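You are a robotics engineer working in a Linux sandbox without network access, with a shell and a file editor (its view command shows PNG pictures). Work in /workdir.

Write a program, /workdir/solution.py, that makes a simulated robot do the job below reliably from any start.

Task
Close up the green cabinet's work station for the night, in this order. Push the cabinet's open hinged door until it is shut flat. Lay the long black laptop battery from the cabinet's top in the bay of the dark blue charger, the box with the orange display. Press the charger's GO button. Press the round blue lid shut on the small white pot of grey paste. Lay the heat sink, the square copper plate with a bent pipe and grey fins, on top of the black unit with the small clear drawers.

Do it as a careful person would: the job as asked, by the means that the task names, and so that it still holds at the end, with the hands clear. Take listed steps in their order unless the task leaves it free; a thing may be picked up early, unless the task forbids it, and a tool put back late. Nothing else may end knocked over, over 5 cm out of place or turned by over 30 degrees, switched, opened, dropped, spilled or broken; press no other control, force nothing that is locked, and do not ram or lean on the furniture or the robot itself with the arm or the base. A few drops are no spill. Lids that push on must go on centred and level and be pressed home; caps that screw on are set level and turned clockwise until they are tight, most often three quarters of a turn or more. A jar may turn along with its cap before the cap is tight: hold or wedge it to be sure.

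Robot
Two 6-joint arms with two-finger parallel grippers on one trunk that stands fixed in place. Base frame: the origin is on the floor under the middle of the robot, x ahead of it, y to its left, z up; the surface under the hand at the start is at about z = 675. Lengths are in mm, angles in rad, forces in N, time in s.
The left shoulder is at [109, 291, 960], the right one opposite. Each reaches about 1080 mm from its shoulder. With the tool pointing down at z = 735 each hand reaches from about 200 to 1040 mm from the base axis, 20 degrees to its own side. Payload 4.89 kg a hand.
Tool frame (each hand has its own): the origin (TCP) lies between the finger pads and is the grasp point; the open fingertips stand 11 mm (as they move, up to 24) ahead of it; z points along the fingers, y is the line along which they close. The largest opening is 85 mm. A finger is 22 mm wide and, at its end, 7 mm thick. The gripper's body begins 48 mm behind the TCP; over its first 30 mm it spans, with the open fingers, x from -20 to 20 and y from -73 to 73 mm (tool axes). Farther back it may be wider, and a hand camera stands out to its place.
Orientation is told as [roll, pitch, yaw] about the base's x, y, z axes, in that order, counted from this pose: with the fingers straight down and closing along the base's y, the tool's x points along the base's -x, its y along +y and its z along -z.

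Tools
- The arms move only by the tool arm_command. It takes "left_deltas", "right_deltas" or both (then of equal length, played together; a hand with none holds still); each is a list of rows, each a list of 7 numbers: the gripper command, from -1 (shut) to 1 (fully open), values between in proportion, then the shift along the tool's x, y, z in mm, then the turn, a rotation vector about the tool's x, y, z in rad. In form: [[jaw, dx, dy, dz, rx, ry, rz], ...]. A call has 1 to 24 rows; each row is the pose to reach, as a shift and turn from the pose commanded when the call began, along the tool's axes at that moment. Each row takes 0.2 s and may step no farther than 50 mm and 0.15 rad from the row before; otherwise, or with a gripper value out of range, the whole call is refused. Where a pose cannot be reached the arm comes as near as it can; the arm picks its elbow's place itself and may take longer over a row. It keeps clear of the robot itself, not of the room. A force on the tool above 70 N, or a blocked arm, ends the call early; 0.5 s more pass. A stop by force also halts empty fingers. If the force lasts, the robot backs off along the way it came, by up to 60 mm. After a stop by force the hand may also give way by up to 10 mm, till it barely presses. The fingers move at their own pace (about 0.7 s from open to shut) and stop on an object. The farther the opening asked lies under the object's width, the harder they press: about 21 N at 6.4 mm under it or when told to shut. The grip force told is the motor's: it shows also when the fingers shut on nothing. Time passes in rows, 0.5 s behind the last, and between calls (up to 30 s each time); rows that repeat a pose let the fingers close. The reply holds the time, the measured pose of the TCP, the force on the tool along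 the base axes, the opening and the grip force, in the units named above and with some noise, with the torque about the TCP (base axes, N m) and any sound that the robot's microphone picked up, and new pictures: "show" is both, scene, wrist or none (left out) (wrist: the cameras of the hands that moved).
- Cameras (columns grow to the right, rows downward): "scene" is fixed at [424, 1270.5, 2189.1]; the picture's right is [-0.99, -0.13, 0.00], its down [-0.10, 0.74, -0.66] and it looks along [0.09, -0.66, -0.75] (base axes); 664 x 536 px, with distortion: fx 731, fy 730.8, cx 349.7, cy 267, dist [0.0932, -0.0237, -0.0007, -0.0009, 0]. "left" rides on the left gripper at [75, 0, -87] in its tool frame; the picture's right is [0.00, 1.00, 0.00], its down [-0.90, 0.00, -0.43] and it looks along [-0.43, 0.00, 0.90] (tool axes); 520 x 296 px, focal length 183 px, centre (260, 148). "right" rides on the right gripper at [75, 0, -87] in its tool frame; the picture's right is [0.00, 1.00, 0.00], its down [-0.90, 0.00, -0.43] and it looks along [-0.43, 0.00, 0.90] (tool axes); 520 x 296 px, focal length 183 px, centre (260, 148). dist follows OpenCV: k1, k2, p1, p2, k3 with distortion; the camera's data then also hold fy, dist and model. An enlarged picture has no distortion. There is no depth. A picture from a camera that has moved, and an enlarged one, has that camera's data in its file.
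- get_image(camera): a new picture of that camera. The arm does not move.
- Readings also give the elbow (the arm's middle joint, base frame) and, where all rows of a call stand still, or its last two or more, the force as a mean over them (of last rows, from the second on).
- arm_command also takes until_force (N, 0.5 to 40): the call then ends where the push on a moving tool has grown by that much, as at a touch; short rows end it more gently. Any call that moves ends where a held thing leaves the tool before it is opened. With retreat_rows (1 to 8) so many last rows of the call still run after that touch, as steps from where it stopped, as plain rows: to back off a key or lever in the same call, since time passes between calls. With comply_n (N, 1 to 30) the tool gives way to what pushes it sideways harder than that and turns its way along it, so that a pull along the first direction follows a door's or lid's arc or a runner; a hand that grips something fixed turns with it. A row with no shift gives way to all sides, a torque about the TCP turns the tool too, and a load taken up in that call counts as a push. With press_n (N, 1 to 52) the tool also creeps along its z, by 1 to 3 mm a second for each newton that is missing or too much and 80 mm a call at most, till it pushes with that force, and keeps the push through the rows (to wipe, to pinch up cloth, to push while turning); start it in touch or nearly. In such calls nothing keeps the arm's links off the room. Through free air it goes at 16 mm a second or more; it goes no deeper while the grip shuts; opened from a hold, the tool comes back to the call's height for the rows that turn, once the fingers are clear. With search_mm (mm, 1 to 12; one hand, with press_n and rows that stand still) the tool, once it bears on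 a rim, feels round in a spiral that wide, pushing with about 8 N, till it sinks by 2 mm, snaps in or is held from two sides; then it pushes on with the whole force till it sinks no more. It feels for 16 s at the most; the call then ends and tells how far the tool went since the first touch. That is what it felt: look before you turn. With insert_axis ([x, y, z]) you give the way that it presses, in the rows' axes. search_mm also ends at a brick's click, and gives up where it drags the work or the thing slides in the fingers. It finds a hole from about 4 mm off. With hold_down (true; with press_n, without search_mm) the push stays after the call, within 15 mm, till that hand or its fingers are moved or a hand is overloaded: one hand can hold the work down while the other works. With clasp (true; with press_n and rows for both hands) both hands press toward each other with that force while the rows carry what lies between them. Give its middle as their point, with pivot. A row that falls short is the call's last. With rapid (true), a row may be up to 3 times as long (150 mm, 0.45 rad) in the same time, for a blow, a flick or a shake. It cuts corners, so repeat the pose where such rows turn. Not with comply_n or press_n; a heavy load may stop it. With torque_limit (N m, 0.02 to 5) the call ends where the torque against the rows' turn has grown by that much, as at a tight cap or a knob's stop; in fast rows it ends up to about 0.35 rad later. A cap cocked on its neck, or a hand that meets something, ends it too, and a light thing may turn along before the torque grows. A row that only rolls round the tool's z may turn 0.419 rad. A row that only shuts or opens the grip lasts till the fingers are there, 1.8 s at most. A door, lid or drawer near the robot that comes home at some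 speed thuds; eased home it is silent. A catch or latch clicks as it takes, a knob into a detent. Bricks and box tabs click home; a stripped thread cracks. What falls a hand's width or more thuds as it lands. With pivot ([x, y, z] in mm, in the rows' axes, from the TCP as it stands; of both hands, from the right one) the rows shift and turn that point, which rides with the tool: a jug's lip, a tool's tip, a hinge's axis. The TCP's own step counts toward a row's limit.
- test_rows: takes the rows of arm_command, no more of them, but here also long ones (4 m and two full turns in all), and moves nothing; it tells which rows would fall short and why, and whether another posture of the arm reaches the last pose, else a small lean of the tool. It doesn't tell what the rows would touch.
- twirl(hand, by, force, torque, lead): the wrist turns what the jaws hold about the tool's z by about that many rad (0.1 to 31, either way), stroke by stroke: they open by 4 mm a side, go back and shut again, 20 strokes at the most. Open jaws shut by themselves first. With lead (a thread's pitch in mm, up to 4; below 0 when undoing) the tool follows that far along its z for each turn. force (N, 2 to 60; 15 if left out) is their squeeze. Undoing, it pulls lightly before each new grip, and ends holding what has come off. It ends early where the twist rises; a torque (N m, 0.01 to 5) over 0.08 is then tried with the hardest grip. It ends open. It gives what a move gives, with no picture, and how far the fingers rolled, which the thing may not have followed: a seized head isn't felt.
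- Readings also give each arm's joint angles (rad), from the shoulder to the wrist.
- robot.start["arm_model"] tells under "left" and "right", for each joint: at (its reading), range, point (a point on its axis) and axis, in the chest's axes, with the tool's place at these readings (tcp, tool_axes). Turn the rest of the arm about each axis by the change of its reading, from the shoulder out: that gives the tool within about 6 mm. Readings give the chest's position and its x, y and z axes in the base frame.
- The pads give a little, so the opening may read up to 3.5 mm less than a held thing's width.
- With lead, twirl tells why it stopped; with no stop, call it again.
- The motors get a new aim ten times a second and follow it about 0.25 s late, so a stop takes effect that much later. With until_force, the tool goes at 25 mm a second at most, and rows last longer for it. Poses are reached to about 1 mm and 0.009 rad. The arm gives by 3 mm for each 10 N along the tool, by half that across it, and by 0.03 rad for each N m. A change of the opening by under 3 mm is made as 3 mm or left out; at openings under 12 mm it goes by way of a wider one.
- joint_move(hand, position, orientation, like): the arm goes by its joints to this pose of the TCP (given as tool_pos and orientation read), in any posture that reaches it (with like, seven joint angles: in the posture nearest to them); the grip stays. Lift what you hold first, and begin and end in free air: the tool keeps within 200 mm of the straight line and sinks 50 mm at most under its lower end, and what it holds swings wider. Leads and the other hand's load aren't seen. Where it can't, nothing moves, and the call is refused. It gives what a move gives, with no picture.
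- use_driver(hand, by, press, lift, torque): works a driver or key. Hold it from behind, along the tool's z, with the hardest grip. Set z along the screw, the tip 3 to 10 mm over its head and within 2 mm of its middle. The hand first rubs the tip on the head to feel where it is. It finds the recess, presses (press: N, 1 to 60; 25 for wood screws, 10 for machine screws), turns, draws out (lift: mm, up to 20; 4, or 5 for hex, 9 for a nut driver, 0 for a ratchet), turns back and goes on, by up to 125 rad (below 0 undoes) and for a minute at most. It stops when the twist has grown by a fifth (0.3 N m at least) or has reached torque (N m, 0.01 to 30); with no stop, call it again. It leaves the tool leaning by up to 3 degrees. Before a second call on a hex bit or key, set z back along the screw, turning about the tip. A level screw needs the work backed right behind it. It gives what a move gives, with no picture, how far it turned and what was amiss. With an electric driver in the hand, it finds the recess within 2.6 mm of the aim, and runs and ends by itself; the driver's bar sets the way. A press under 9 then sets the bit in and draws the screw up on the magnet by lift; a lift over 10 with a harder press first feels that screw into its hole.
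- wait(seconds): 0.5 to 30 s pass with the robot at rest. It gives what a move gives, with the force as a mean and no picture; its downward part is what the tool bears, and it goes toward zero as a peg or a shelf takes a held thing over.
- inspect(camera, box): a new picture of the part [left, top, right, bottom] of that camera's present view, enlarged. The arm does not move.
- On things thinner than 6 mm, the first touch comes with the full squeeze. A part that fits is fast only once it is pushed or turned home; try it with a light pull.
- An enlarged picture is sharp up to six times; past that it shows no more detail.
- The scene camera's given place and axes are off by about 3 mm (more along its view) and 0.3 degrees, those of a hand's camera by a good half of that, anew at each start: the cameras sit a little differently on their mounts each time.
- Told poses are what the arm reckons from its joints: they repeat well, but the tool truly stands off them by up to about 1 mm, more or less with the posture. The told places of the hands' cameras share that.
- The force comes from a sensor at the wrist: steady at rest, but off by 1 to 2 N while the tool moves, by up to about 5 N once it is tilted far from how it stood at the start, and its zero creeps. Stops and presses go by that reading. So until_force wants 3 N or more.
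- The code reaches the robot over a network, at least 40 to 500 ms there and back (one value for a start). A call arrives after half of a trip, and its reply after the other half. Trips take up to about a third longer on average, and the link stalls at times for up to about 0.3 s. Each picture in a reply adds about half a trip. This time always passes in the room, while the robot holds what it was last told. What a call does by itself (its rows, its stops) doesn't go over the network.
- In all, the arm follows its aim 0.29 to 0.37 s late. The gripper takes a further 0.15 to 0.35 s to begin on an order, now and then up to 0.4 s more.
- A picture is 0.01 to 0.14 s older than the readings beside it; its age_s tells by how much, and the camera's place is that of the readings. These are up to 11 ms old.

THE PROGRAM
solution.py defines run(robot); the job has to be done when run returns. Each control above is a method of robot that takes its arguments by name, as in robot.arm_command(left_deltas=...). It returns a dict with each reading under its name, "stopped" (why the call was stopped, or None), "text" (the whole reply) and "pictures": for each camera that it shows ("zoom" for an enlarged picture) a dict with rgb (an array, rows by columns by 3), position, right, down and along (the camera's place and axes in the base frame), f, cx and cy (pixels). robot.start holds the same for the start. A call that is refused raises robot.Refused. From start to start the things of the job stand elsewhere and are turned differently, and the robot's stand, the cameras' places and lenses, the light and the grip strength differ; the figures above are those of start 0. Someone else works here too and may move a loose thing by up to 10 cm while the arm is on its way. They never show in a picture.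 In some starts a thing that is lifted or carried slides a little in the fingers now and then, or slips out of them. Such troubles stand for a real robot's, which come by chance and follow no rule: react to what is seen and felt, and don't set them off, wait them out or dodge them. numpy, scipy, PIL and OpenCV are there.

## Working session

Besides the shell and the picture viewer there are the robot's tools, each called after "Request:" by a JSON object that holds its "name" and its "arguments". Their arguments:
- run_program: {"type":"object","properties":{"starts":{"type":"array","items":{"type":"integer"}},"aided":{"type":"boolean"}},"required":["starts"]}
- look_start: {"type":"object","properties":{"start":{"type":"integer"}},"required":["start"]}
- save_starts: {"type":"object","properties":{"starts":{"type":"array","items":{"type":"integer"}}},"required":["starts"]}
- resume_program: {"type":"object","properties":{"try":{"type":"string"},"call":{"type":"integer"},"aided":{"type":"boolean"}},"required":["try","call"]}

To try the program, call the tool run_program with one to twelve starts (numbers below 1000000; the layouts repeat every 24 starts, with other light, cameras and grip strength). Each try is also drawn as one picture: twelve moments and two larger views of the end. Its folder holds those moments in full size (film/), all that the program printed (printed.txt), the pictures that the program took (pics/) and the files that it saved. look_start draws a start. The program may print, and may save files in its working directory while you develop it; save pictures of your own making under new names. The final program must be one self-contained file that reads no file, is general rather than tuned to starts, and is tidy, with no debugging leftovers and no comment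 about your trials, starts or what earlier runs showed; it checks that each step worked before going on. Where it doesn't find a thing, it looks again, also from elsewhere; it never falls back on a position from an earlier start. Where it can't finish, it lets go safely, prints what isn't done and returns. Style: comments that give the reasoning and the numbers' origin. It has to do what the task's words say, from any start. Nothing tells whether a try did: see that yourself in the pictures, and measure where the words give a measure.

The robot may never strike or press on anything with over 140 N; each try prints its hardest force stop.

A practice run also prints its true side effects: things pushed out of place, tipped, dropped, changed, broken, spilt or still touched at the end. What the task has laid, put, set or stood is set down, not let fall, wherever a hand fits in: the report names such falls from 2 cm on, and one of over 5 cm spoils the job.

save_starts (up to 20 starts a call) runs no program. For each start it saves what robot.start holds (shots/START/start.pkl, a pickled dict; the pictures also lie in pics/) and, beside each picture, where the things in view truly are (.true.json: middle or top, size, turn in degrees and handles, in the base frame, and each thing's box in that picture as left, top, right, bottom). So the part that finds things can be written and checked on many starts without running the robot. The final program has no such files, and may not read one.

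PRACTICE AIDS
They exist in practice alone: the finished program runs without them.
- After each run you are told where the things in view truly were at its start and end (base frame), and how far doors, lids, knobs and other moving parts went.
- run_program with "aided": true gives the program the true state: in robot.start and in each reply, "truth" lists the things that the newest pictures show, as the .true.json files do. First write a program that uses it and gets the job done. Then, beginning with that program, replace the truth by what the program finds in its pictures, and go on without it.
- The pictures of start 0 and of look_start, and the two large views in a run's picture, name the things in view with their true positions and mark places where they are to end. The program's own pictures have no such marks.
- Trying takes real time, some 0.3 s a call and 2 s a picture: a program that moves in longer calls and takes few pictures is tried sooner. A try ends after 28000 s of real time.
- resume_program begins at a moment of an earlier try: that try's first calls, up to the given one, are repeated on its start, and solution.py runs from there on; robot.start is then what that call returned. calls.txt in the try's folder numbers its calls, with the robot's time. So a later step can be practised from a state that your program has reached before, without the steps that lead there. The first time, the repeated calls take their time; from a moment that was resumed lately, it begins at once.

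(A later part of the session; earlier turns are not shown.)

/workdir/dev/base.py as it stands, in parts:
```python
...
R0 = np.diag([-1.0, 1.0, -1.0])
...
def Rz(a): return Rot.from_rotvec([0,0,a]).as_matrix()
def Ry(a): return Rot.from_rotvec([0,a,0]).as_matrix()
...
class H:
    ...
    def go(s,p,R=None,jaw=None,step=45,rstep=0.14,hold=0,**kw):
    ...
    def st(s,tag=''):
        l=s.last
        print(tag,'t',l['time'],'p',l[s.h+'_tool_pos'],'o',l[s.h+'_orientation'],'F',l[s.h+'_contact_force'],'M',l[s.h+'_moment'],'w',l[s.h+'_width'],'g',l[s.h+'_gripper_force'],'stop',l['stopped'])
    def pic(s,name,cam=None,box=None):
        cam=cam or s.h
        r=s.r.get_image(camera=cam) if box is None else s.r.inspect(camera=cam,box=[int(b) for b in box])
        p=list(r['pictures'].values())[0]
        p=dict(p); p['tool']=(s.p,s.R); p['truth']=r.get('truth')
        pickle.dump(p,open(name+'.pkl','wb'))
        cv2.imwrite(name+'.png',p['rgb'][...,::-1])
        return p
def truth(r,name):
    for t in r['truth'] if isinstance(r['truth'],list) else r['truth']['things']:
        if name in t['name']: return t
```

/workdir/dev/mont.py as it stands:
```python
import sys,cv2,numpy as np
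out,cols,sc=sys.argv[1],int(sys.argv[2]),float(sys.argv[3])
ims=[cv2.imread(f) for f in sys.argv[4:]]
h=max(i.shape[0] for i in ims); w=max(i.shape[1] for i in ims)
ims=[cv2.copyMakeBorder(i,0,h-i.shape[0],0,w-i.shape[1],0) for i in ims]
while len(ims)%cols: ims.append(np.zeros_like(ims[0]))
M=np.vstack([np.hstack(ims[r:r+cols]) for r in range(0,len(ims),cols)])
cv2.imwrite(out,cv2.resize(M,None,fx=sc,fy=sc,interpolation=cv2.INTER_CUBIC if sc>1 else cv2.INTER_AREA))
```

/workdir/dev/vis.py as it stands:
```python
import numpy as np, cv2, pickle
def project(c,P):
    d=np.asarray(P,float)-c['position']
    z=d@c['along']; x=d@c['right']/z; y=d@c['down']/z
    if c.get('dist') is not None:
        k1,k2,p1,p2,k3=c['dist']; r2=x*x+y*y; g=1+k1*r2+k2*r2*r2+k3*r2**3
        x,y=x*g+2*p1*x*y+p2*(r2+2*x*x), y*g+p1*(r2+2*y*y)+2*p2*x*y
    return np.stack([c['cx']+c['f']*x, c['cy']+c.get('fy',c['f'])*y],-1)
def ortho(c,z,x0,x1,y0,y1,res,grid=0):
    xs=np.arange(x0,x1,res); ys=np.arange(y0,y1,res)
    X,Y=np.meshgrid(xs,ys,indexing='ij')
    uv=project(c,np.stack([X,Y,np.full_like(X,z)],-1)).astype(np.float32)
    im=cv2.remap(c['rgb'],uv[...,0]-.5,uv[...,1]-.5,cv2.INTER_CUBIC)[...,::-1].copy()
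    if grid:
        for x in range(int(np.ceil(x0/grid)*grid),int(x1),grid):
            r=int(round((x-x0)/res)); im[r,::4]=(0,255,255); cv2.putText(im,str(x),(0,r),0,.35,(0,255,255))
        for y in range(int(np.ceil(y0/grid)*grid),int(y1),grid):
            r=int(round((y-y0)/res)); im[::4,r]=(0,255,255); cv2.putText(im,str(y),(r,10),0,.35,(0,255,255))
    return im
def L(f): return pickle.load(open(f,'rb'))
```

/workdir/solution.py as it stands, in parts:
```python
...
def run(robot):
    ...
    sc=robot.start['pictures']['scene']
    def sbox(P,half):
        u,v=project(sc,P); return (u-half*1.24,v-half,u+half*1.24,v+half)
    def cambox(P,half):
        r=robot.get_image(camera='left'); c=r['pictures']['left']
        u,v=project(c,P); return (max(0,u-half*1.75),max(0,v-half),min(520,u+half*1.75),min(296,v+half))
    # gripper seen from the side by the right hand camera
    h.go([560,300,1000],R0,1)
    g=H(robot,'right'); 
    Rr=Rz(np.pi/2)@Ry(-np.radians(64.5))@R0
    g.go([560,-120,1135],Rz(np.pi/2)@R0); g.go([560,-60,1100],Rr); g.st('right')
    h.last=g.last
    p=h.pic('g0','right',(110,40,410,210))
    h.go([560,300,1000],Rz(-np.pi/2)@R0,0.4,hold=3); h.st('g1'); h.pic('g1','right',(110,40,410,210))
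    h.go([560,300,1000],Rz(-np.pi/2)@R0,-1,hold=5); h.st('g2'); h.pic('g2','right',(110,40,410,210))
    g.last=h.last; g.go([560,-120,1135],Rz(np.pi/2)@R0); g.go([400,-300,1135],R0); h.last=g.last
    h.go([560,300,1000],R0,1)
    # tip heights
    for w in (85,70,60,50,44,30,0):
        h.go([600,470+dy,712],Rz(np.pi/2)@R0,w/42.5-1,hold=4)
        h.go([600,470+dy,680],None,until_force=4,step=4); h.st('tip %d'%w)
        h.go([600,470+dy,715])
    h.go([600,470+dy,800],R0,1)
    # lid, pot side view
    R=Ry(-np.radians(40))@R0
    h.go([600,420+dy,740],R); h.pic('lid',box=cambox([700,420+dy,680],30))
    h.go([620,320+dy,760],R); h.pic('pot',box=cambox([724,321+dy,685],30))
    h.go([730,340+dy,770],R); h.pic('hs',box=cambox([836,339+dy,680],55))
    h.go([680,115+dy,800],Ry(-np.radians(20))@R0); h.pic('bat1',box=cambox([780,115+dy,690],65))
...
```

View /workdir/dev/m.png

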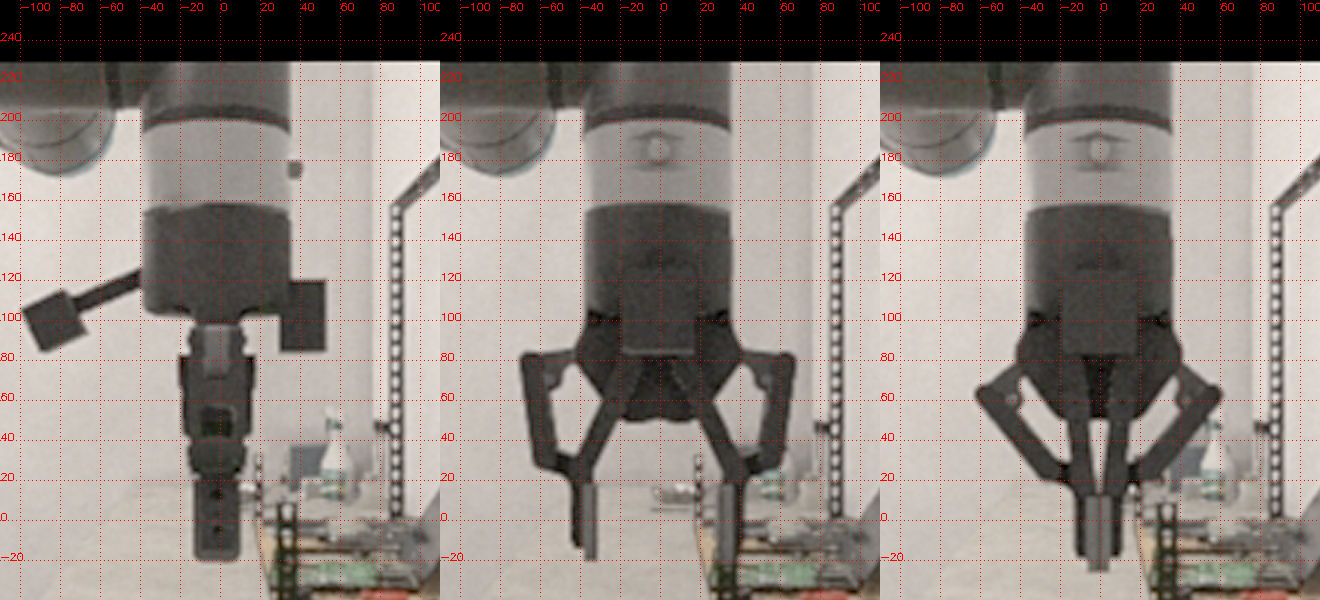

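```bash
cd /workdir; cat > dev/e3.py <<'E'
def tipz(w): return 24.2-(57.15-math.sqrt(57.15**2-(w/2-5)**2))
def tool(yaw,tilt=0): return Rz(np.radians(yaw))@Ry(-np.radians(tilt))@R0
def run(robot):
    h=H(robot)
    dy=truth(robot.start,'bay')['top'][1]-150
    def T(n,cam='left'):
        r=robot.get_image(camera=cam); t=truth(r,n)
        if t is None and cam=='left': return T(n,'scene')
        print('   truth',{k:v for k,v in t.items() if k in('name','centre','yaw','tilt','now','foot_top_z')} if t else None); return t
    def at(tip,R,w): return np.array(tip,float)-R[:,2]*tipz(w)
    def snd():
        print('   ',[l for l in h.last['text'].split('\n') if not l.startswith(('left_','right_','chest','time','left joints'))])
    # door
    R=tool(0,20)
    h.go(at([345,250+dy,760],R,0),R,-1); h.go(at([345,250+dy,630],R,0)); h.st('door0')
    h.go(at([500,250+dy,630],R,0),until_force=12,step=10); h.st('door1'); snd()
    T('door')
    h.go(h.p+[-40,0,0]); h.go(h.p+[0,0,150]); T('door')
    b=T('spare','scene')
    c=np.array(b['centre'])
    R=tool(0,25); w=70
    h.go(at([c[0]-40,c[1],800],R,w),R,w/42.5-1); h.go(at([c[0]+8,c[1],725],R,w)); 
    h.go(at([c[0]+8,c[1],680],R,w),until_force=4,step=5); h.st('touch')
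    d=R.T@np.array([750-c[0],0,0]); ax=list(map(float,R.T@[0,0,-1]))
    n=8
    h.last=robot.arm_command(left_deltas=[[h.jaw,0,0,0,0,0,0]]*3+[[h.jaw]+list(map(float,d*k/n))+[0,0,0] for k in range(1,n+1)],press_n=10,insert_axis=ax); h.st('drag'); snd()
    h.go(h.p+[0,0,60]); b=T('spare')
    c=np.array(b['centre']); yaw=b['yaw']%180-180
    R=tool(yaw); w=66
    g=c+R[:,0]*14
    h.go(at([g[0]-40,g[1],800],R,w),R,w/42.5-1); h.go(at([g[0],g[1],760],R,w));h.go(at([g[0],g[1],c[2]+9.5-10],R,50),until_force=6); h.st('pre')
    h.last=robot.wait(seconds=.5); h.st('tare')
    h.go(h.p,jaw=-1,hold=3); h.st('grip')
    h.go(h.p+[0,0,50]); h.last=robot.wait(seconds=1); h.st('lift'); h.pic('inhand'); T('spare')
    R=tool(-90)
    h.go(at([655,150+14+dy,725],R,50),R);  h.go(at([655,150+14+dy,725],R,50),R,hold=1); h.st('hover'); h.pic('hover'); T('spare')
    h.go(at([655,150+14+dy,695],R,50),R,until_force=5,step=5); h.st('down'); snd(); T('spare')
    h.go(h.p,jaw=60/42.5-1,hold=2); h.st('open'); snd()
    h.go(h.p+[0,0,100]); T('spare'); h.pic('in')
    R=tool(0)
    h.go(at([606,70+dy,760],R,0),R,-1); h.go(at([606,70+dy,720],R,0));h.go(at([606,70+dy,700],R,0),until_force=8,step=3); h.st('button'); snd(); T('button')
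    h.go(at([606,70+dy,760],R,0))
    h.go([540,150+dy,760],tool(0,20),1); h.pic('disp')
E
cat dev/base.py dev/vis.py dev/e3.py > solution.py
```

```text
(no output)
```

Request:
{"name": "run_program", "arguments": {"starts": [3], "aided": true}}

```text
start 3: the program ran to its end; ended at 54 s after 40 calls; force stops 1, the hardest at 79 N; side effects: none; picture: runs/005_start3/film.png
truly, at the start (base frame, mm): green cabinet left door middle [436.0, 343.0, 341.0], turned to 15.0 degrees (shut 0.0, open 100.0); high-capacity spare battery middle [813.0, 87.0, 687.0], turned -90.0 degrees; battery charger bay top [655.0, 150.0, 693.0], turned -90.0 degrees; charge button middle [606.0, 70.0, 707.0], slid to -0.0 (shut 0.0, open 2.0); thermal paste pot middle [733.0, 311.0, 685.0], turned 73.0 degrees; copper heat sink middle [872.0, 367.0, 680.0], turned -89.0 degrees; small parts cabinet top top [920.0, -40.0, 975.0], turned -90.0 degrees
truly, at the end (base frame, mm): green cabinet left door middle [436.0, 343.0, 341.0], turned to 15.0 degrees (shut 0.0, open 100.0); high-capacity spare battery middle [813.0, 87.0, 687.0], turned -90.0 degrees; battery charger bay top [658.0, 151.0, 693.0], turned -91.0 degrees; charge button middle [608.0, 71.0, 708.0], slid to -0.0 (shut 0.0, open 2.0); thermal paste pot middle [733.0, 311.0, 685.0], turned 73.0 degrees; copper heat sink middle [872.0, 367.0, 680.0], turned -89.0 degrees; small parts cabinet top top [920.0, -40.0, 975.0], turned -90.0 degrees; battery charger middle [641.0, 151.0, 690.0], turned -91.0 degrees; plastic paste spreader middle [583.0, 364.0, 678.0], turned -10.0 degrees; microfibre cloth middle [641.0, -110.0, 678.0], its own corners [[477.0, 61.0, 678.0], [473.0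, -262.0, 678.0], [796.0, -273.0, 672.0], [797.0, 46.0, 677.0]], 100% lying open; paste pot lid middle [700.0, 420.0, 680.0], turned -90.0 degrees; laptop processor middle [877.0, 8.0, 761.0], turned -90.0 degrees; third left small parts cabinet drawer middle [915.0, 105.0, 777.0], slid to 0.0 (shut 0.0, open 125.0); bottom left small parts cabinet drawer middle [915.0, 105.0, 704.0], slid to 0.2 (shut 0.0, open 125.0); two-gigabyte memory module middle [916.0, 122.0, 688.0], turned 0.0 degrees; two-gigabyte memory module middle [916.0, 88.0, 688.0], turned 0.0 degrees
truly, parts that move: green cabinet left door turns from 0 (shut) to 100 (open) degrees: 15 at the start, 15 to 15 on the way, 15 at the end; charge button slides from 0 (shut) to 2 (open) mm: -0 at the start, -0 to 1.5 on the way, -0 at the end; third left small parts cabinet drawer slides from 0 (shut) to 125 (open) mm: 0 at the start, 0 to 0 on the way, 0 at the end; second left small parts cabinet drawer slides from 0 (shut) to 125 (open) mm: 0 at the start, 0 to 0 on the way, -0 at the end; third second small parts cabinet drawer slides from 0 (shut) to 125 (open) mm: 0 at the start, 0 to 0 on the way, 0 at the end; second second small parts cabinet drawer slides from 0 (shut) to 125 (open) mm: 0 at the start, 0 to 0 on the way, 0 at the end; bottom left small parts cabinet drawer slides from 0 (shut) to 125 (open) mm: 0 at the start, 0 to 0.2 on the way, 0.2 at the end; top left small parts cabinet drawer slides from 0 (shut) to 125 (open) mm: 0 at the start, 0 to 0 on the way, 0 at the end
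] M [-0.04, -0.43, 0.03] w 64.8 g 0.1 stop stopped in row 1 (left hand): the force on the tool changed by as much as was asked; the commanded pose now lies on the row's line, as far along as the tool got
tare t 29.9 p [762.3, 106.9, 810.5] o [0.056, -0.031, -1.548] F [-9.5, 0.5, -1.8] M [0.01, -0.44, 0.03] w 64.4 g 0.1 stop None
grip t 32.3 p [764.0, 106.6, 812.4] o [0.051, -0.03, -1.548] F [-0.5, -0.9, 0.1] M [0.12, -0.07, 0.02] w 0.0 g 20.3 stop None
lift t 35.0 p [764.9, 107.2, 862.1] o [0.051, -0.03, -1.548] F [-0.6, -0.7, -0.2] M [0.11, -0.08, 0.0] w 0.0 g 20.3 stop None
   truth {'name': 'high-capacity spare battery', 'centre': [813.0, 87.0, 687.0], 'yaw': -90.0, 'tilt': 5, 'foot_top_z': [675.0, 698.0]}
hover t 37.9 p [655.4, 164.0, 745.8] o [-0.009, 0.002, -1.567] F [-1.0, -0.4, -0.3] M [0.06, -0.15, 0.01] w 0.0 g 20.1 stop None
   truth {'name': 'high-capacity spare battery', 'centre': [813.0, 87.0, 687.0], 'yaw': -90.0, 'tilt': 5, 'foot_top_z': [675.0, 698.0]}
down t 40.5 p [654.5, 163.7, 717.2] o [0.003, -0.002, -1.569] F [-0.1, 0.0, 1.3] M [0.01, -0.04, 0.02] w 0.0 g 20.2 stop stopped in row 7 (left hand): the force on the tool changed by as much as was asked; the commanded pose now lies on the row's line, as far along as the tool got
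    ['stops so far: 1, the hardest at 79 N', "stopped in row 7 (left hand): the force on the tool changed by as much as was asked; the commanded pose now lies on the row's line, as far along as the tool got"]
   truth {'name': 'high-capacity spare battery', 'centre': [813.0, 87.0, 687.0], 'yaw': -90.0, 'tilt': 5, 'foot_top_z': [675.0, 698.0]}
open t 43.6 p [655.1, 163.6, 718.7] o [0.003, -0.002, -1.572] F [-0.3, 0.3, 4.3] M [0.02, -0.05, 0.01] w 56.4 g 0.1 stop None
    ['stops so far: 1, the hardest at 79 N']
   truth {'name': 'high-capacity spare battery', 'centre': [813.0, 87.0, 687.0], 'yaw': -90.0, 'tilt': 5, 'foot_top_z': [675.0, 698.0]}
button t 51.5 p [606.5, 70.6, 731.3] o [0.006, 0.005, 0.0] F [-0.7, 0.1, 2.3] M [0.02, -0.07, 0.0] w 0.0 g 14.9 stop stopped in row 7 (left hand): the force on the tool changed by as much as was asked; the commanded pose now lies on the row's line, as far along as the tool got
    ['heard: click', 'stops so far: 1, the hardest at 79 N', "stopped in row 7 (left hand): the force on the tool changed by as much as was asked; the commanded pose now lies on the row's line, as far along as the tool got"]
   truth {'name': 'charge button', 'centre': [608.0, 71.0, 706.0], 'now': 1.5}
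```

```bash
cd /workdir; cut -c1-230 runs/005_start3/printed.txt | head -12
```

```text
door0 t 3.7 p [352.4, 275.8, 829.7] o [0.005, -0.305, 0.002] F [-0.5, -1.0, 0.2] M [0.12, -0.06, 0.05] w 0.0 g 18.4 stop None
door1 t 11.8 p [460.2, 254.3, 694.7] o [-0.002, -0.309, 0.003] F [0.0, -0.1, 0.0] M [-0.03, -0.09, 0.0] w 0.0 g 18.3 stop stopped in row 19 (left hand): the force on the tool changed by as much as was asked; the commanded pose now
    ["stopped in row 19 (left hand): the force on the tool changed by as much as was asked; the commanded pose now lies on the row's line, as far along as the tool got"]
   truth {'name': 'green cabinet left door', 'centre': [436.0, 343.0, 341.0], 'now': 15.0}
   truth {'name': 'green cabinet left door', 'centre': [436.0, 343.0, 341.0], 'now': 15.0}
   truth {'name': 'high-capacity spare battery', 'centre': [813.0, 87.0, 687.0], 'yaw': -90.0, 'tilt': 5, 'foot_top_z': [675.0, 698.0]}
touch t 19.7 p [814.7, 85.8, 733.6] o [0.009, -0.434, -0.002] F [-2.4, -0.5, 1.2] M [0.02, -0.18, 0.03] w 70.0 g 0.6 stop stopped in row 4 (left hand): the force on the tool changed by as much as was asked; the commanded pose now 
drag t 22.6 p [752.4, 86.8, 703.1] o [0.007, -0.434, 0.0] F [-0.4, -0.2, -0.8] M [0.03, -0.11, 0.02] w 70.0 g 0.1 stop None
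    []
   truth {'name': 'high-capacity spare battery', 'centre': [813.0, 87.0, 687.0], 'yaw': -90.0, 'tilt': 5, 'foot_top_z': [675.0, 698.0]}
pre t 28.9 p [762.5, 106.7, 810.1] o [0.059, -0.033, -1.546] F [-8.4, 1.0, -2.0] M [-0.04, -0.43, 0.03] w 64.8 g 0.1 stop stopped in row 1 (left hand): the force on the tool changed by as much as was asked; the commanded pose now 
tare t 29.9 p [762.3, 106.9, 810.5] o [0.056, -0.031, -1.548] F [-9.5, 0.5, -1.8] M [0.01, -0.44, 0.03] w 64.4 g 0.1 stop None
```

View /workdir/runs/005_start3/film.png

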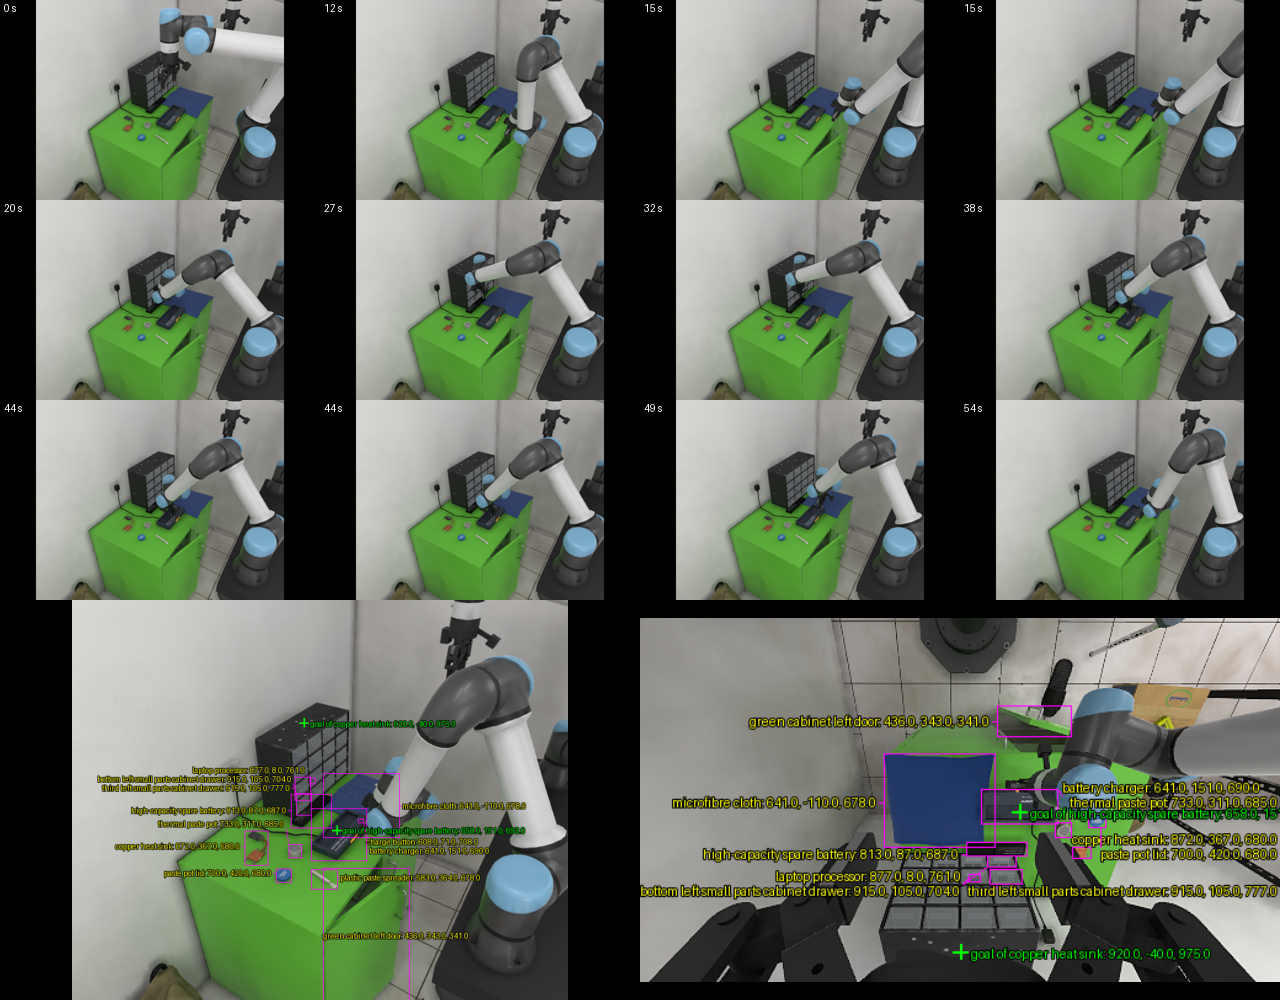

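```bash
cd /workdir; python3 -c "
import sys; sys.path.insert(0,'dev')
from vis import *
D='runs/004_start0/'
c=L(D+'bat3.pkl'); print(c['position'])
out=[]
for z in (715,725,735):
    out.append(np.hstack([ortho(L(D+n+'.pkl'),z,790,860,40,170,.4,10) for n in ('bat2','bat3','bat1')]))
cv2.imwrite('dev/m.png',(255*(np.vstack(out)/255.)**.7).astype(np.uint8))
"
```

```text
[762.1 274.9 947.5]
```

View /workdir/dev/m.png

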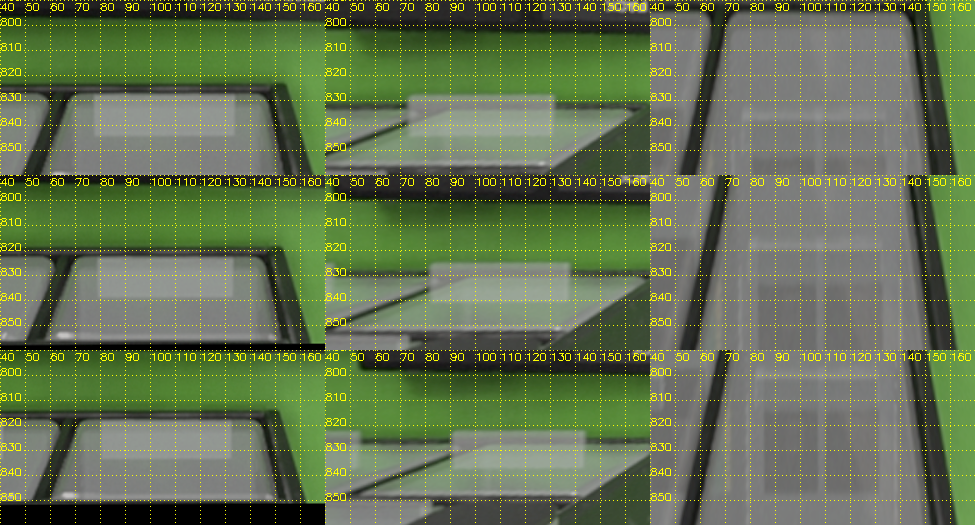

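```bash
cd /workdir; python3 - <<'E'
s=open('dev/e3.py').read()
a=s.index("    # door"); b=s.index("    d=R.T@np.array([750")
s=s[:a]+'''    g=H(robot,'right')
    R=tool(40,10)
    g.go(at([345,250+dy,760],R,0),R,-1); g.go(at([345,250+dy,630],R,0)); g.st('door0')
    g.go(at([500,250+dy,630],R,0),until_force=12,step=10); g.st('door1'); h.last=g.last; snd()
    T('door','right')
    g.go(g.p+[-40,0,0]); g.go(g.p+[0,0,250]); T('door','right'); g.pic('door'); g.go([450,-400,950],R0); h.last=g.last
    b=T('spare','scene')
    c=np.array(b['centre'])
    R=tool(0,30); w=70
    con=np.array([c[0]-11,c[1],695])-R[:,0]*11
    h.go(at(con,R,w)-R[:,2]*120,R,w/42.5-1); h.go(at(con,R,w)-R[:,2]*20+[0,0,8]); h.go(at(con,R,w)+[0,0,10])
    h.go(at(con,R,w)+[0,0,-20],until_force=4,step=5); h.st('touch')
'''+s[b:]
s=s.replace("    c=np.array(b['centre']); yaw","    if b['centre'][0]>765: return\n    c=np.array(b['centre']); yaw").replace("l['stopped'])","(l['stopped'] or '')[:50])")
s=s.replace("if not l.startswith(('left_',","if not l.startswith(('stopped','right joints','left_',")
open('dev/e3.py','w').write(s)
s=open('dev/base.py').read().replace("'stop',l['stopped'])","'stop',(l['stopped'] or '')[27:70])"); open('dev/base.py','w').write(s)
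E
cat dev/base.py dev/vis.py dev/e3.py > solution.py
```

```text
(no output)
```

Request:
{"name": "run_program", "arguments": {"starts": [3], "aided": true}}

```text
start 3: the program ran to its end; ended at 60 s after 43 calls; force stops 0; side effects: none; picture: runs/006_start3/film.png
truly, at the start (base frame, mm): green cabinet left door middle [436.0, 343.0, 341.0], turned to 15.0 degrees (shut 0.0, open 100.0); high-capacity spare battery middle [813.0, 87.0, 687.0], turned -90.0 degrees; battery charger bay top [655.0, 150.0, 693.0], turned -90.0 degrees; charge button middle [606.0, 70.0, 707.0], slid to -0.0 (shut 0.0, open 2.0); thermal paste pot middle [733.0, 311.0, 685.0], turned 73.0 degrees; copper heat sink middle [872.0, 367.0, 680.0], turned -89.0 degrees; small parts cabinet top top [920.0, -40.0, 975.0], turned -90.0 degrees
truly, at the end (base frame, mm): green cabinet left door middle [485.0, 338.0, 341.0], turned to 0.0 degrees (shut 0.0, open 100.0); high-capacity spare battery middle [656.0, 150.0, 703.0], turned -90.0 degrees; battery charger bay top [655.0, 150.0, 693.0], turned -90.0 degrees; charge button middle [606.0, 70.0, 707.0], slid to -0.0 (shut 0.0, open 2.0); thermal paste pot middle [733.0, 311.0, 685.0], turned 73.0 degrees; copper heat sink middle [872.0, 367.0, 680.0], turned -89.0 degrees; small parts cabinet top top [920.0, -40.0, 975.0], turned -90.0 degrees; battery charger middle [638.0, 150.0, 690.0], turned -90.0 degrees; plastic paste spreader middle [583.0, 364.0, 678.0], turned -10.0 degrees; microfibre cloth middle [639.0, -110.0, 678.0], its own corners [[476.0, 59.0, 678.0], [473.0, -264.0, 677.0], [796.0, -270.0, 674.0], [737.0, 33.0, 678.0]], 99% lying open; paste pot lid middle [700.0,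 420.0, 680.0], turned -90.0 degrees; wireless card middle [881.0, 105.0, 761.0], turned -90.0 degrees; laptop processor middle [877.0, 8.0, 761.0], turned -90.0 degrees; third left small parts cabinet drawer middle [915.0, 105.0, 777.0], slid to 0.0 (shut 0.0, open 125.0); bottom left small parts cabinet drawer middle [915.0, 105.0, 704.0], slid to 0.0 (shut 0.0, open 125.0); two-gigabyte memory module middle [917.0, 122.0, 688.0], turned 0.0 degrees
truly, parts that move: green cabinet left door turns from 0 (shut) to 100 (open) degrees: 15 at the start, 0 to 15 on the way, 0 at the end; charge button slides from 0 (shut) to 2 (open) mm: -0 at the start, -0 to 1.4 on the way, -0 at the end; green cabinet right door turns from 0 (shut) to 100 (open) degrees: 0 at the start, 0 to 0 on the way, 0 at the end; second left small parts cabinet drawer slides from 0 (shut) to 125 (open) mm: 0 at the start, 0 to 0 on the way, 0 at the end; third left small parts cabinet drawer slides from 0 (shut) to 125 (open) mm: 0 at the start, 0 to 0 on the way, 0 at the end; second second small parts cabinet drawer slides from 0 (shut) to 125 (open) mm: 0 at the start, 0 to 0 on the way, 0 at the end; third second small parts cabinet drawer slides from 0 (shut) to 125 (open) mm: 0 at the start, 0 to 0 on the way, 0 at the end; bottom left small parts cabinet drawer slides from 0 (shut) to 125 (open) mm: 0 at the start, 0 to 0 on the way, 0 at the end
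by as mu
    ['heard: click']
   truth {'name': 'green cabinet left door', 'centre': [485.0, 338.0, 341.0], 'now': 0.0}
   truth {'name': 'green cabinet left door', 'centre': [485.0, 338.0, 341.0], 'now': 0.0}
   truth {'name': 'high-capacity spare battery', 'centre': [813.0, 87.0, 687.0], 'yaw': -90.0, 'tilt': 5, 'foot_top_z': [675.0, 698.0]}
touch t 24.9 p [804.9, 87.0, 715.7] o [-0.005, -0.523, 0.002] F [-1.0, 0.8, 0.6] M [-0.06, -0.26, 0.04] w 70.4 g 0.1 stop ): the force on the tool changed by as much
drag t 27.8 p [742.1, 86.7, 714.4] o [-0.007, -0.53, 0.007] F [3.2, 0.4, 11.2] M [-0.17, -0.25, 0.04] w 71.2 g 2.7 stop 
    []
   truth {'name': 'high-capacity spare battery', 'centre': [753.0, 89.0, 686.0], 'yaw': -89.0, 'tilt': 4, 'foot_top_z': [675.0, 698.0]}
pre t 36.8 p [752.8, 103.3, 706.5] o [-0.002, 0.0, -1.555] F [-0.9, -0.6, -0.2] M [0.08, -0.13, 0.02] w 66.0 g 0.1 stop 
tare t 37.9 p [752.9, 103.3, 706.7] o [0.0, 0.0, -1.555] F [-0.8, -0.7, -0.3] M [0.1, -0.11, 0.01] w 66.0 g 0.1 stop 
grip t 39.8 p [752.9, 103.2, 706.8] o [0.0, 0.0, -1.555] F [-1.2, -0.8, -0.2] M [0.13, -0.17, 0.01] w 50.4 g 25.5 stop 
lift t 42.5 p [753.4, 103.4, 756.1] o [0.0, 0.001, -1.555] F [0.0, -0.4, -3.1] M [0.11, 0.01, 0.0] w 50.4 g 24.9 stop 
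   truth {'name': 'high-capacity spare battery', 'centre': [753.0, 89.0, 736.0], 'yaw': -89.0, 'tilt': 4, 'foot_top_z': [725.0, 748.0]}
hover t 45.2 p [655.5, 164.2, 745.6] o [-0.006, -0.002, -1.572] F [-0.2, -0.2, -3.4] M [0.09, -0.04, 0.01] w 50.4 g 25.1 stop 
   truth {'name': 'high-capacity spare battery', 'centre': [655.0, 150.0, 725.0], 'yaw': -90.0, 'tilt': 4, 'foot_top_z': [714.0, 737.0]}
down t 47.5 p [655.8, 164.4, 726.2] o [0.002, 0.003, -1.564] F [-0.1, -0.2, -2.2] M [0.11, -0.05, -0.01] w 50.4 g 24.5 stop ): the force on the tool changed by as much
    []
   truth {'name': 'high-capacity spare battery', 'centre': [656.0, 150.0, 706.0], 'yaw': -89.0, 'tilt': 4, 'foot_top_z': [694.0, 718.0]}
open t 49.2 p [655.1, 163.7, 726.3] o [0.002, 0.003, -1.564] F [-0.7, -0.4, -0.4] M [0.05, -0.09, 0.01] w 60.0 g 0.0 stop 
    []
   truth {'name': 'high-capacity spare battery', 'centre': [656.0, 150.0, 703.0], 'yaw': -90.0, 'tilt': 0, 'foot_top_z': [693.0, 712.0]}
button t 57.1 p [606.1, 70.4, 731.2] o [-0.002, -0.002, -0.001] F [-0.5, -0.8, 1.9] M [0.12, -0.09, 0.0] w 0.0 g 15.6 stop ): the force on the tool changed by as much
    ['heard: click']
   truth {'name': 'charge button', 'centre': [606.0, 70.0, 706.0], 'now': 1.3}
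```

```bash
cd /workdir; D=runs/006_start3; head -2 $D/printed.txt; python3 dev/mont.py dev/m.png 3 1 $D/door.png $D/inhand.png $D/hover.png $D/in.png $D/disp.png
```

```text
door0 t 4.6 p [342.5, 247.4, 653.3] o [0.002, -0.171, 0.696] F [0.7, -0.4, 0.7] M [0.04, 0.12, 0.02] w 0.0 g 18.1 stop 
door1 t 10.5 p [460.2, 247.8, 655.2] o [0.0, -0.175, 0.695] F [0.0, -0.5, 0.6] M [0.06, 0.01, 0.0] w 0.0 g 18.4 stop nd): the force on the tool changed by as mu
```

View /workdir/dev/m.png

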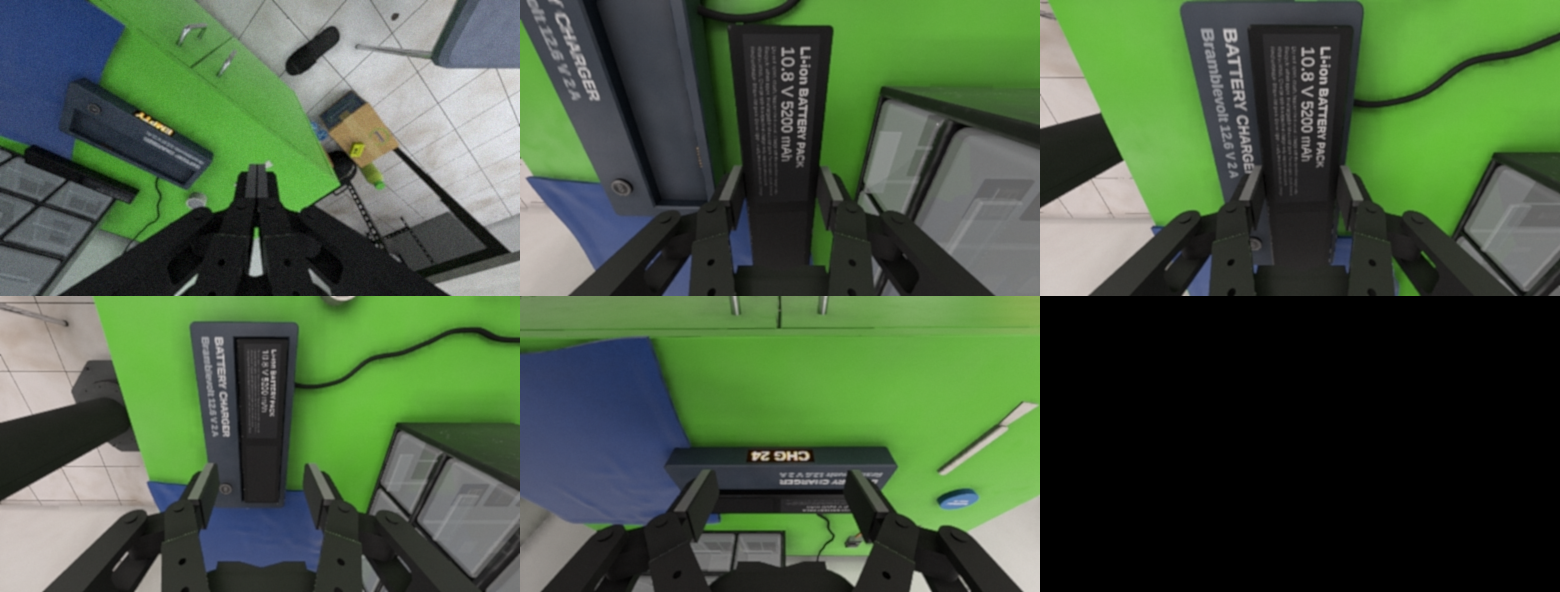

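```bash
cd /workdir; cat > dev/e4.py <<'E'
def tipz(w): return 24.2-(57.15-math.sqrt(57.15**2-(w/2-5)**2))
def tool(yaw,tilt=0): return Rz(np.radians(yaw))@Ry(-np.radians(tilt))@R0
def run(robot):
    h=H(robot)
    dy=truth(robot.start,'bay')['top'][1]-150
    def T(n,cam='left'):
        r=robot.get_image(camera=cam); t=truth(r,n)
        if t is None and cam=='left': return T(n,'scene')
        print('   truth',{k:v for k,v in t.items() if k in('centre','yaw','tilt','now','foot_top_z')} if t else None); return t
    def at(tip,R,w): return np.array(tip,float)-R[:,2]*tipz(w)
    def snd():
        print('   ',[l for l in h.last['text'].split('\n') if not l.startswith(('stopped','left_','right_','chest','time','left joints'))])
    p=truth(robot.start,'paste pot')['centre']; hs=truth(robot.start,'heat')
    R=tool(0)
    h.go([700,420+dy,760],R,70/42.5-1); h.pic('lid0',box=(173,98,347,197))
    h.go(at([700,420+dy,676.5],R,48),until_force=5); h.st('pre')
    h.go(h.p,jaw=-1,hold=2); h.st('grip')
    h.go(h.p+[0,0,30]); h.pic('lid1'); 
    h.go([p[0]+OFF,p[1],h.p[2]]); h.go([p[0]+OFF,p[1],h.p[2]],R,hold=1); h.st('hover'); h.pic('lid2',box=(173,98,347,197))
    h.go(h.p+[0,0,-30],until_force=4,step=2); h.st('touch'); snd()
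    for f in (5,10,15,20,30):
        h.last=robot.arm_command(left_deltas=[[-1,0,0,0,0,0,0]]*6,press_n=f); h.st('press%d'%f); snd()
    h.go(h.p,jaw=0.6,hold=2); h.go(h.p+[0,0,40]); h.pic('lid3',box=(173,98,347,197)); T('paste pot')
    h.go([p[0],p[1],740],R,-1,hold=2); h.go([p[0],p[1],715],until_force=4,step=2); h.st('top')
    for f in (10,20,35):
        h.last=robot.arm_command(left_deltas=[[-1,0,0,0,0,0,0]]*6,press_n=f); h.st('press%d'%f); snd()
    h.go(h.p+[0,0,80],jaw=1)
    h.go([p[0]-100,p[1],760],tool(0,40)); h.pic('lid4',box=(200,60,320,130))
    # heat sink
    h.go([hs['centre'][0]+40,hs['centre'][1],860],tool(0,0)); h.pic('hs0',box=(160,30,360,144)); T('heat')
    f=np.array([hs['centre'][0]-33,hs['centre'][1]+49,676.5]) ; R=tool(-2,25); w=50
    tip=f-R[:,0]*11+R[:,0]*6; tip[2]=676.5+11*np.sin(np.radians(25))
    h.go(at(tip,R,28)+[0,0,50],R,w/42.5-1); h.pic('hs1'); h.go(at(tip,R,28),until_force=5); h.st('pre')
    h.go(h.p,jaw=-1,hold=2); h.st('grip')
    h.go(h.p+[0,0,40]);  h.last=robot.wait(seconds=1); h.st('lift'); h.pic('hs2'); T('heat')
    h.go([h.p[0],h.p[1],1030]); h.go([900,110+dy,1030],tool(-25,25)); h.st('above'); h.pic('hs3'); T('heat')
    h.go(h.p+[0,0,-50],until_force=4,step=5); h.st('down'); T('heat')
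    h.go(h.p,jaw=0.2,hold=2); h.go(h.p+[0,0,80]); h.pic('hs4'); T('heat')
OFF=0
E
cat dev/base.py dev/vis.py dev/e4.py > solution.py
```

```text
(no output)
```

Request:
{"name": "run_program", "arguments": {"starts": [0], "aided": true}}

```text
start 0: the program ran to its end; ended at 64 s after 48 calls; force stops 0; side effects: none; picture: runs/007_start0/film.png
truly, at the start (base frame, mm): green cabinet left door middle [436.0, 343.0, 341.0], turned to 15.0 degrees (shut 0.0, open 100.0); high-capacity spare battery middle [780.0, 115.0, 689.0], turned -91.0 degrees; battery charger bay top [655.0, 150.0, 693.0], turned -90.0 degrees; charge button middle [606.0, 70.0, 707.0], slid to -0.0 (shut 0.0, open 2.0); thermal paste pot middle [724.0, 321.0, 685.0], turned -137.0 degrees; copper heat sink middle [836.0, 339.0, 680.0], turned 88.0 degrees; small parts cabinet top top [920.0, -40.0, 975.0], turned -90.0 degrees
truly, at the end (base frame, mm): green cabinet left door middle [436.0, 343.0, 341.0], turned to 15.0 degrees (shut 0.0, open 100.0); high-capacity spare battery middle [780.0, 115.0, 689.0], turned -91.0 degrees; battery charger bay top [655.0, 150.0, 693.0], turned -90.0 degrees; charge button middle [606.0, 70.0, 707.0], slid to -0.0 (shut 0.0, open 2.0); thermal paste pot middle [725.0, 320.0, 685.0], turned -137.0 degrees; copper heat sink middle [914.0, 47.0, 980.0], turned 65.0 degrees; small parts cabinet top top [920.0, -40.0, 975.0], turned -90.0 degrees; top left small parts cabinet drawer middle [915.0, 105.0, 923.0], slid to 0.0 (shut 0.0, open 125.0); top second small parts cabinet drawer middle [915.0, 8.0, 923.0], slid to 0.0 (shut 0.0, open 125.0); second left small parts cabinet drawer middle [915.0, 105.0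, 850.0], slid to 0.0 (shut 0.0, open 125.0); second second small parts cabinet drawer middle [915.0, 8.0, 850.0], slid to 0.0 (shut 0.0, open 125.0); top third small parts cabinet drawer middle [915.0, -89.0, 923.0], slid to 0.0 (shut 0.0, open 125.0); battery charger plug middle [1044.0, 250.0, 860.0], turned -90.0 degrees; second third small parts cabinet drawer middle [915.0, -89.0, 850.0], slid to 0.0 (shut 0.0, open 125.0); third left small parts cabinet drawer middle [915.0, 105.0, 777.0], slid to 0.0 (shut 0.0, open 125.0); wireless card middle [881.0, 105.0, 761.0], turned -90.0 degrees
truly, parts that move: green cabinet left door turns from 0 (shut) to 100 (open) degrees: 15 at the start, 15 to 15 on the way, 15 at the end; charge button slides from 0 (shut) to 2 (open) mm: -0 at the start, -0 to -0 on the way, -0 at the end; third left small parts cabinet drawer slides from 0 (shut) to 125 (open) mm: 0 at the start, 0 to 0 on the way, 0 at the end; bottom left small parts cabinet drawer slides from 0 (shut) to 125 (open) mm: 0 at the start, 0 to 0 on the way, 0 at the end; second left small parts cabinet drawer slides from 0 (shut) to 125 (open) mm: 0 at the start, 0 to 0 on the way, 0 at the end; top left small parts cabinet drawer slides from 0 (shut) to 125 (open) mm: 0 at the start, 0 to 0 on the way, 0 at the end; second second small parts cabinet drawer slides from 0 (shut) to 125 (open) mm: 0 at the start, 0 to 0 on the way, 0 at the end; top second small parts cabinet drawer slides from 0 (shut) to 125 (open) mm: 0 at the start, 0 to 0 on the way, 0 at the end
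5, -0.01] w 48.8 g 20.6 stop ): the force on the tool changed by as much
    []
press5 t 16.4 p [724.3, 320.6, 711.8] o [0.0, 0.0, 0.0] F [-0.1, 0.1, 6.0] M [0.01, 0.07, 0.0] w 48.8 g 21.0 stop 
    []
press10 t 18.2 p [724.5, 320.6, 710.8] o [0.0, 0.0, 0.0] F [-1.9, 0.5, 9.3] M [-0.04, 0.1, 0.01] w 48.8 g 21.1 stop 
    ['heard: snap']
press15 t 20.1 p [724.6, 320.6, 710.7] o [0.0, -0.003, 0.0] F [-2.4, 0.3, 16.3] M [-0.04, 0.11, 0.01] w 48.8 g 21.0 stop 
    []
press20 t 22.0 p [725.0, 320.5, 708.6] o [0.0, -0.005, 0.0] F [-1.9, 0.5, 17.9] M [0.03, 0.08, 0.01] w 48.8 g 20.6 stop 
    []
press30 t 23.9 p [725.6, 320.4, 696.3] o [0.0, -0.005, 0.0] F [-1.9, -1.7, 26.1] M [0.01, 0.2, 0.02] w 48.8 g 19.7 stop 
    []
   truth {'centre': [725.0, 320.0, 685.0], 'yaw': -137.0, 'tilt': 0, 'foot_top_z': [675.0, 695.0]}
top t 32.0 p [724.3, 321.1, 722.0] o [0.0, -0.007, 0.0] F [-0.3, -0.3, 0.7] M [0.04, -0.04, 0.0] w 0.0 g 11.1 stop d): the force on the tool changed by as muc
press10 t 33.9 p [724.5, 321.1, 721.7] o [0.0, -0.007, 0.0] F [-2.2, 0.0, 9.2] M [0.07, 0.1, 0.02] w 0.0 g 11.1 stop 
    []
press20 t 35.8 p [725.0, 320.9, 721.4] o [0.0, -0.007, 0.0] F [-4.3, 0.1, 19.4] M [0.03, 0.19, 0.01] w 0.0 g 10.7 stop 
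    []
press35 t 37.7 p [725.7, 321.3, 721.1] o [0.0, -0.007, 0.0] F [-5.5, -1.6, 34.2] M [-0.01, 0.21, 0.01] w 0.0 g 11.2 stop 
    []
   truth {'centre': [836.0, 339.0, 680.0], 'yaw': 88.0, 'tilt': 0, 'foot_top_z': [674.0, 686.0]}
pre t 48.5 p [797.4, 388.5, 702.3] o [0.002, -0.44, -0.037] F [0.1, -0.1, 0.5] M [0.04, 0.08, 0.0] w 50.0 g 0.1 stop 
grip t 50.2 p [797.1, 388.5, 702.5] o [0.0, -0.438, -0.037] F [-0.3, -0.2, 0.0] M [0.03, 0.09, -0.01] w 28.0 g 20.8 stop 
lift t 52.6 p [797.4, 387.9, 742.4] o [0.003, -0.438, -0.038] F [-0.3, 0.0, -1.2] M [0.09, 0.04, -0.01] w 28.0 g 20.9 stop 
   truth {'centre': [836.0, 336.0, 720.0], 'yaw': 88.0, 'tilt': 0, 'foot_top_z': [713.0, 726.0]}
above t 57.8 p [899.3, 110.4, 1030.1] o [0.002, -0.435, -0.44] F [-0.3, 0.5, -1.2] M [0.01, 0.0, -0.04] w 28.0 g 20.9 stop 
   truth {'centre': [914.0, 47.0, 1007.0], 'yaw': 65.0, 'tilt': 0, 'foot_top_z': [1001.0, 1013.0]}
down t 60.2 p [899.4, 110.5, 1002.6] o [0.0, -0.438, -0.44] F [-0.4, 0.4, 0.3] M [-0.02, -0.03, 0.0] w 28.0 g 21.0 stop ): the force on the tool changed by as much
   truth {'centre': [914.0, 47.0, 980.0], 'yaw': 65.0, 'tilt': 0, 'foot_top_z': [974.0, 986.0]}
   truth {'centre': [914.0, 47.0, 980.0], 'yaw': 65.0, 'tilt': 0, 'foot_top_z': [974.0, 986.0]}
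```

```bash
cd /workdir; D=runs/007_start0; head -4 $D/printed.txt; python3 dev/mont.py dev/m.png 3 0.9 $D/lid0.png $D/lid2.png $D/lid3.png $D/lid4.png $D/hs0.png $D/hs1.png $D/hs2.png $D/hs3.png $D/hs4.png
```

```text
pre t 6.1 p [700.1, 419.8, 697.7] o [0.0, 0.0, 0.0] F [-0.4, 0.0, 0.4] M [-0.01, -0.06, -0.01] w 70.4 g 0.0 stop 
grip t 8.0 p [700.1, 419.8, 697.7] o [0.0, 0.0, 0.0] F [-0.4, 0.1, 0.4] M [-0.02, -0.05, 0.0] w 48.8 g 21.0 stop 
hover t 12.2 p [723.5, 320.5, 728.5] o [0.0, 0.0, 0.0] F [-0.1, -0.1, 0.1] M [0.03, 0.01, 0.0] w 48.8 g 21.1 stop 
touch t 14.5 p [724.1, 320.5, 717.1] o [0.0, 0.0, 0.0] F [0.2, 0.1, -0.2] M [0.03, 0.05, -0.01] w 48.8 g 20.6 stop ): the force on the tool changed by as much
```

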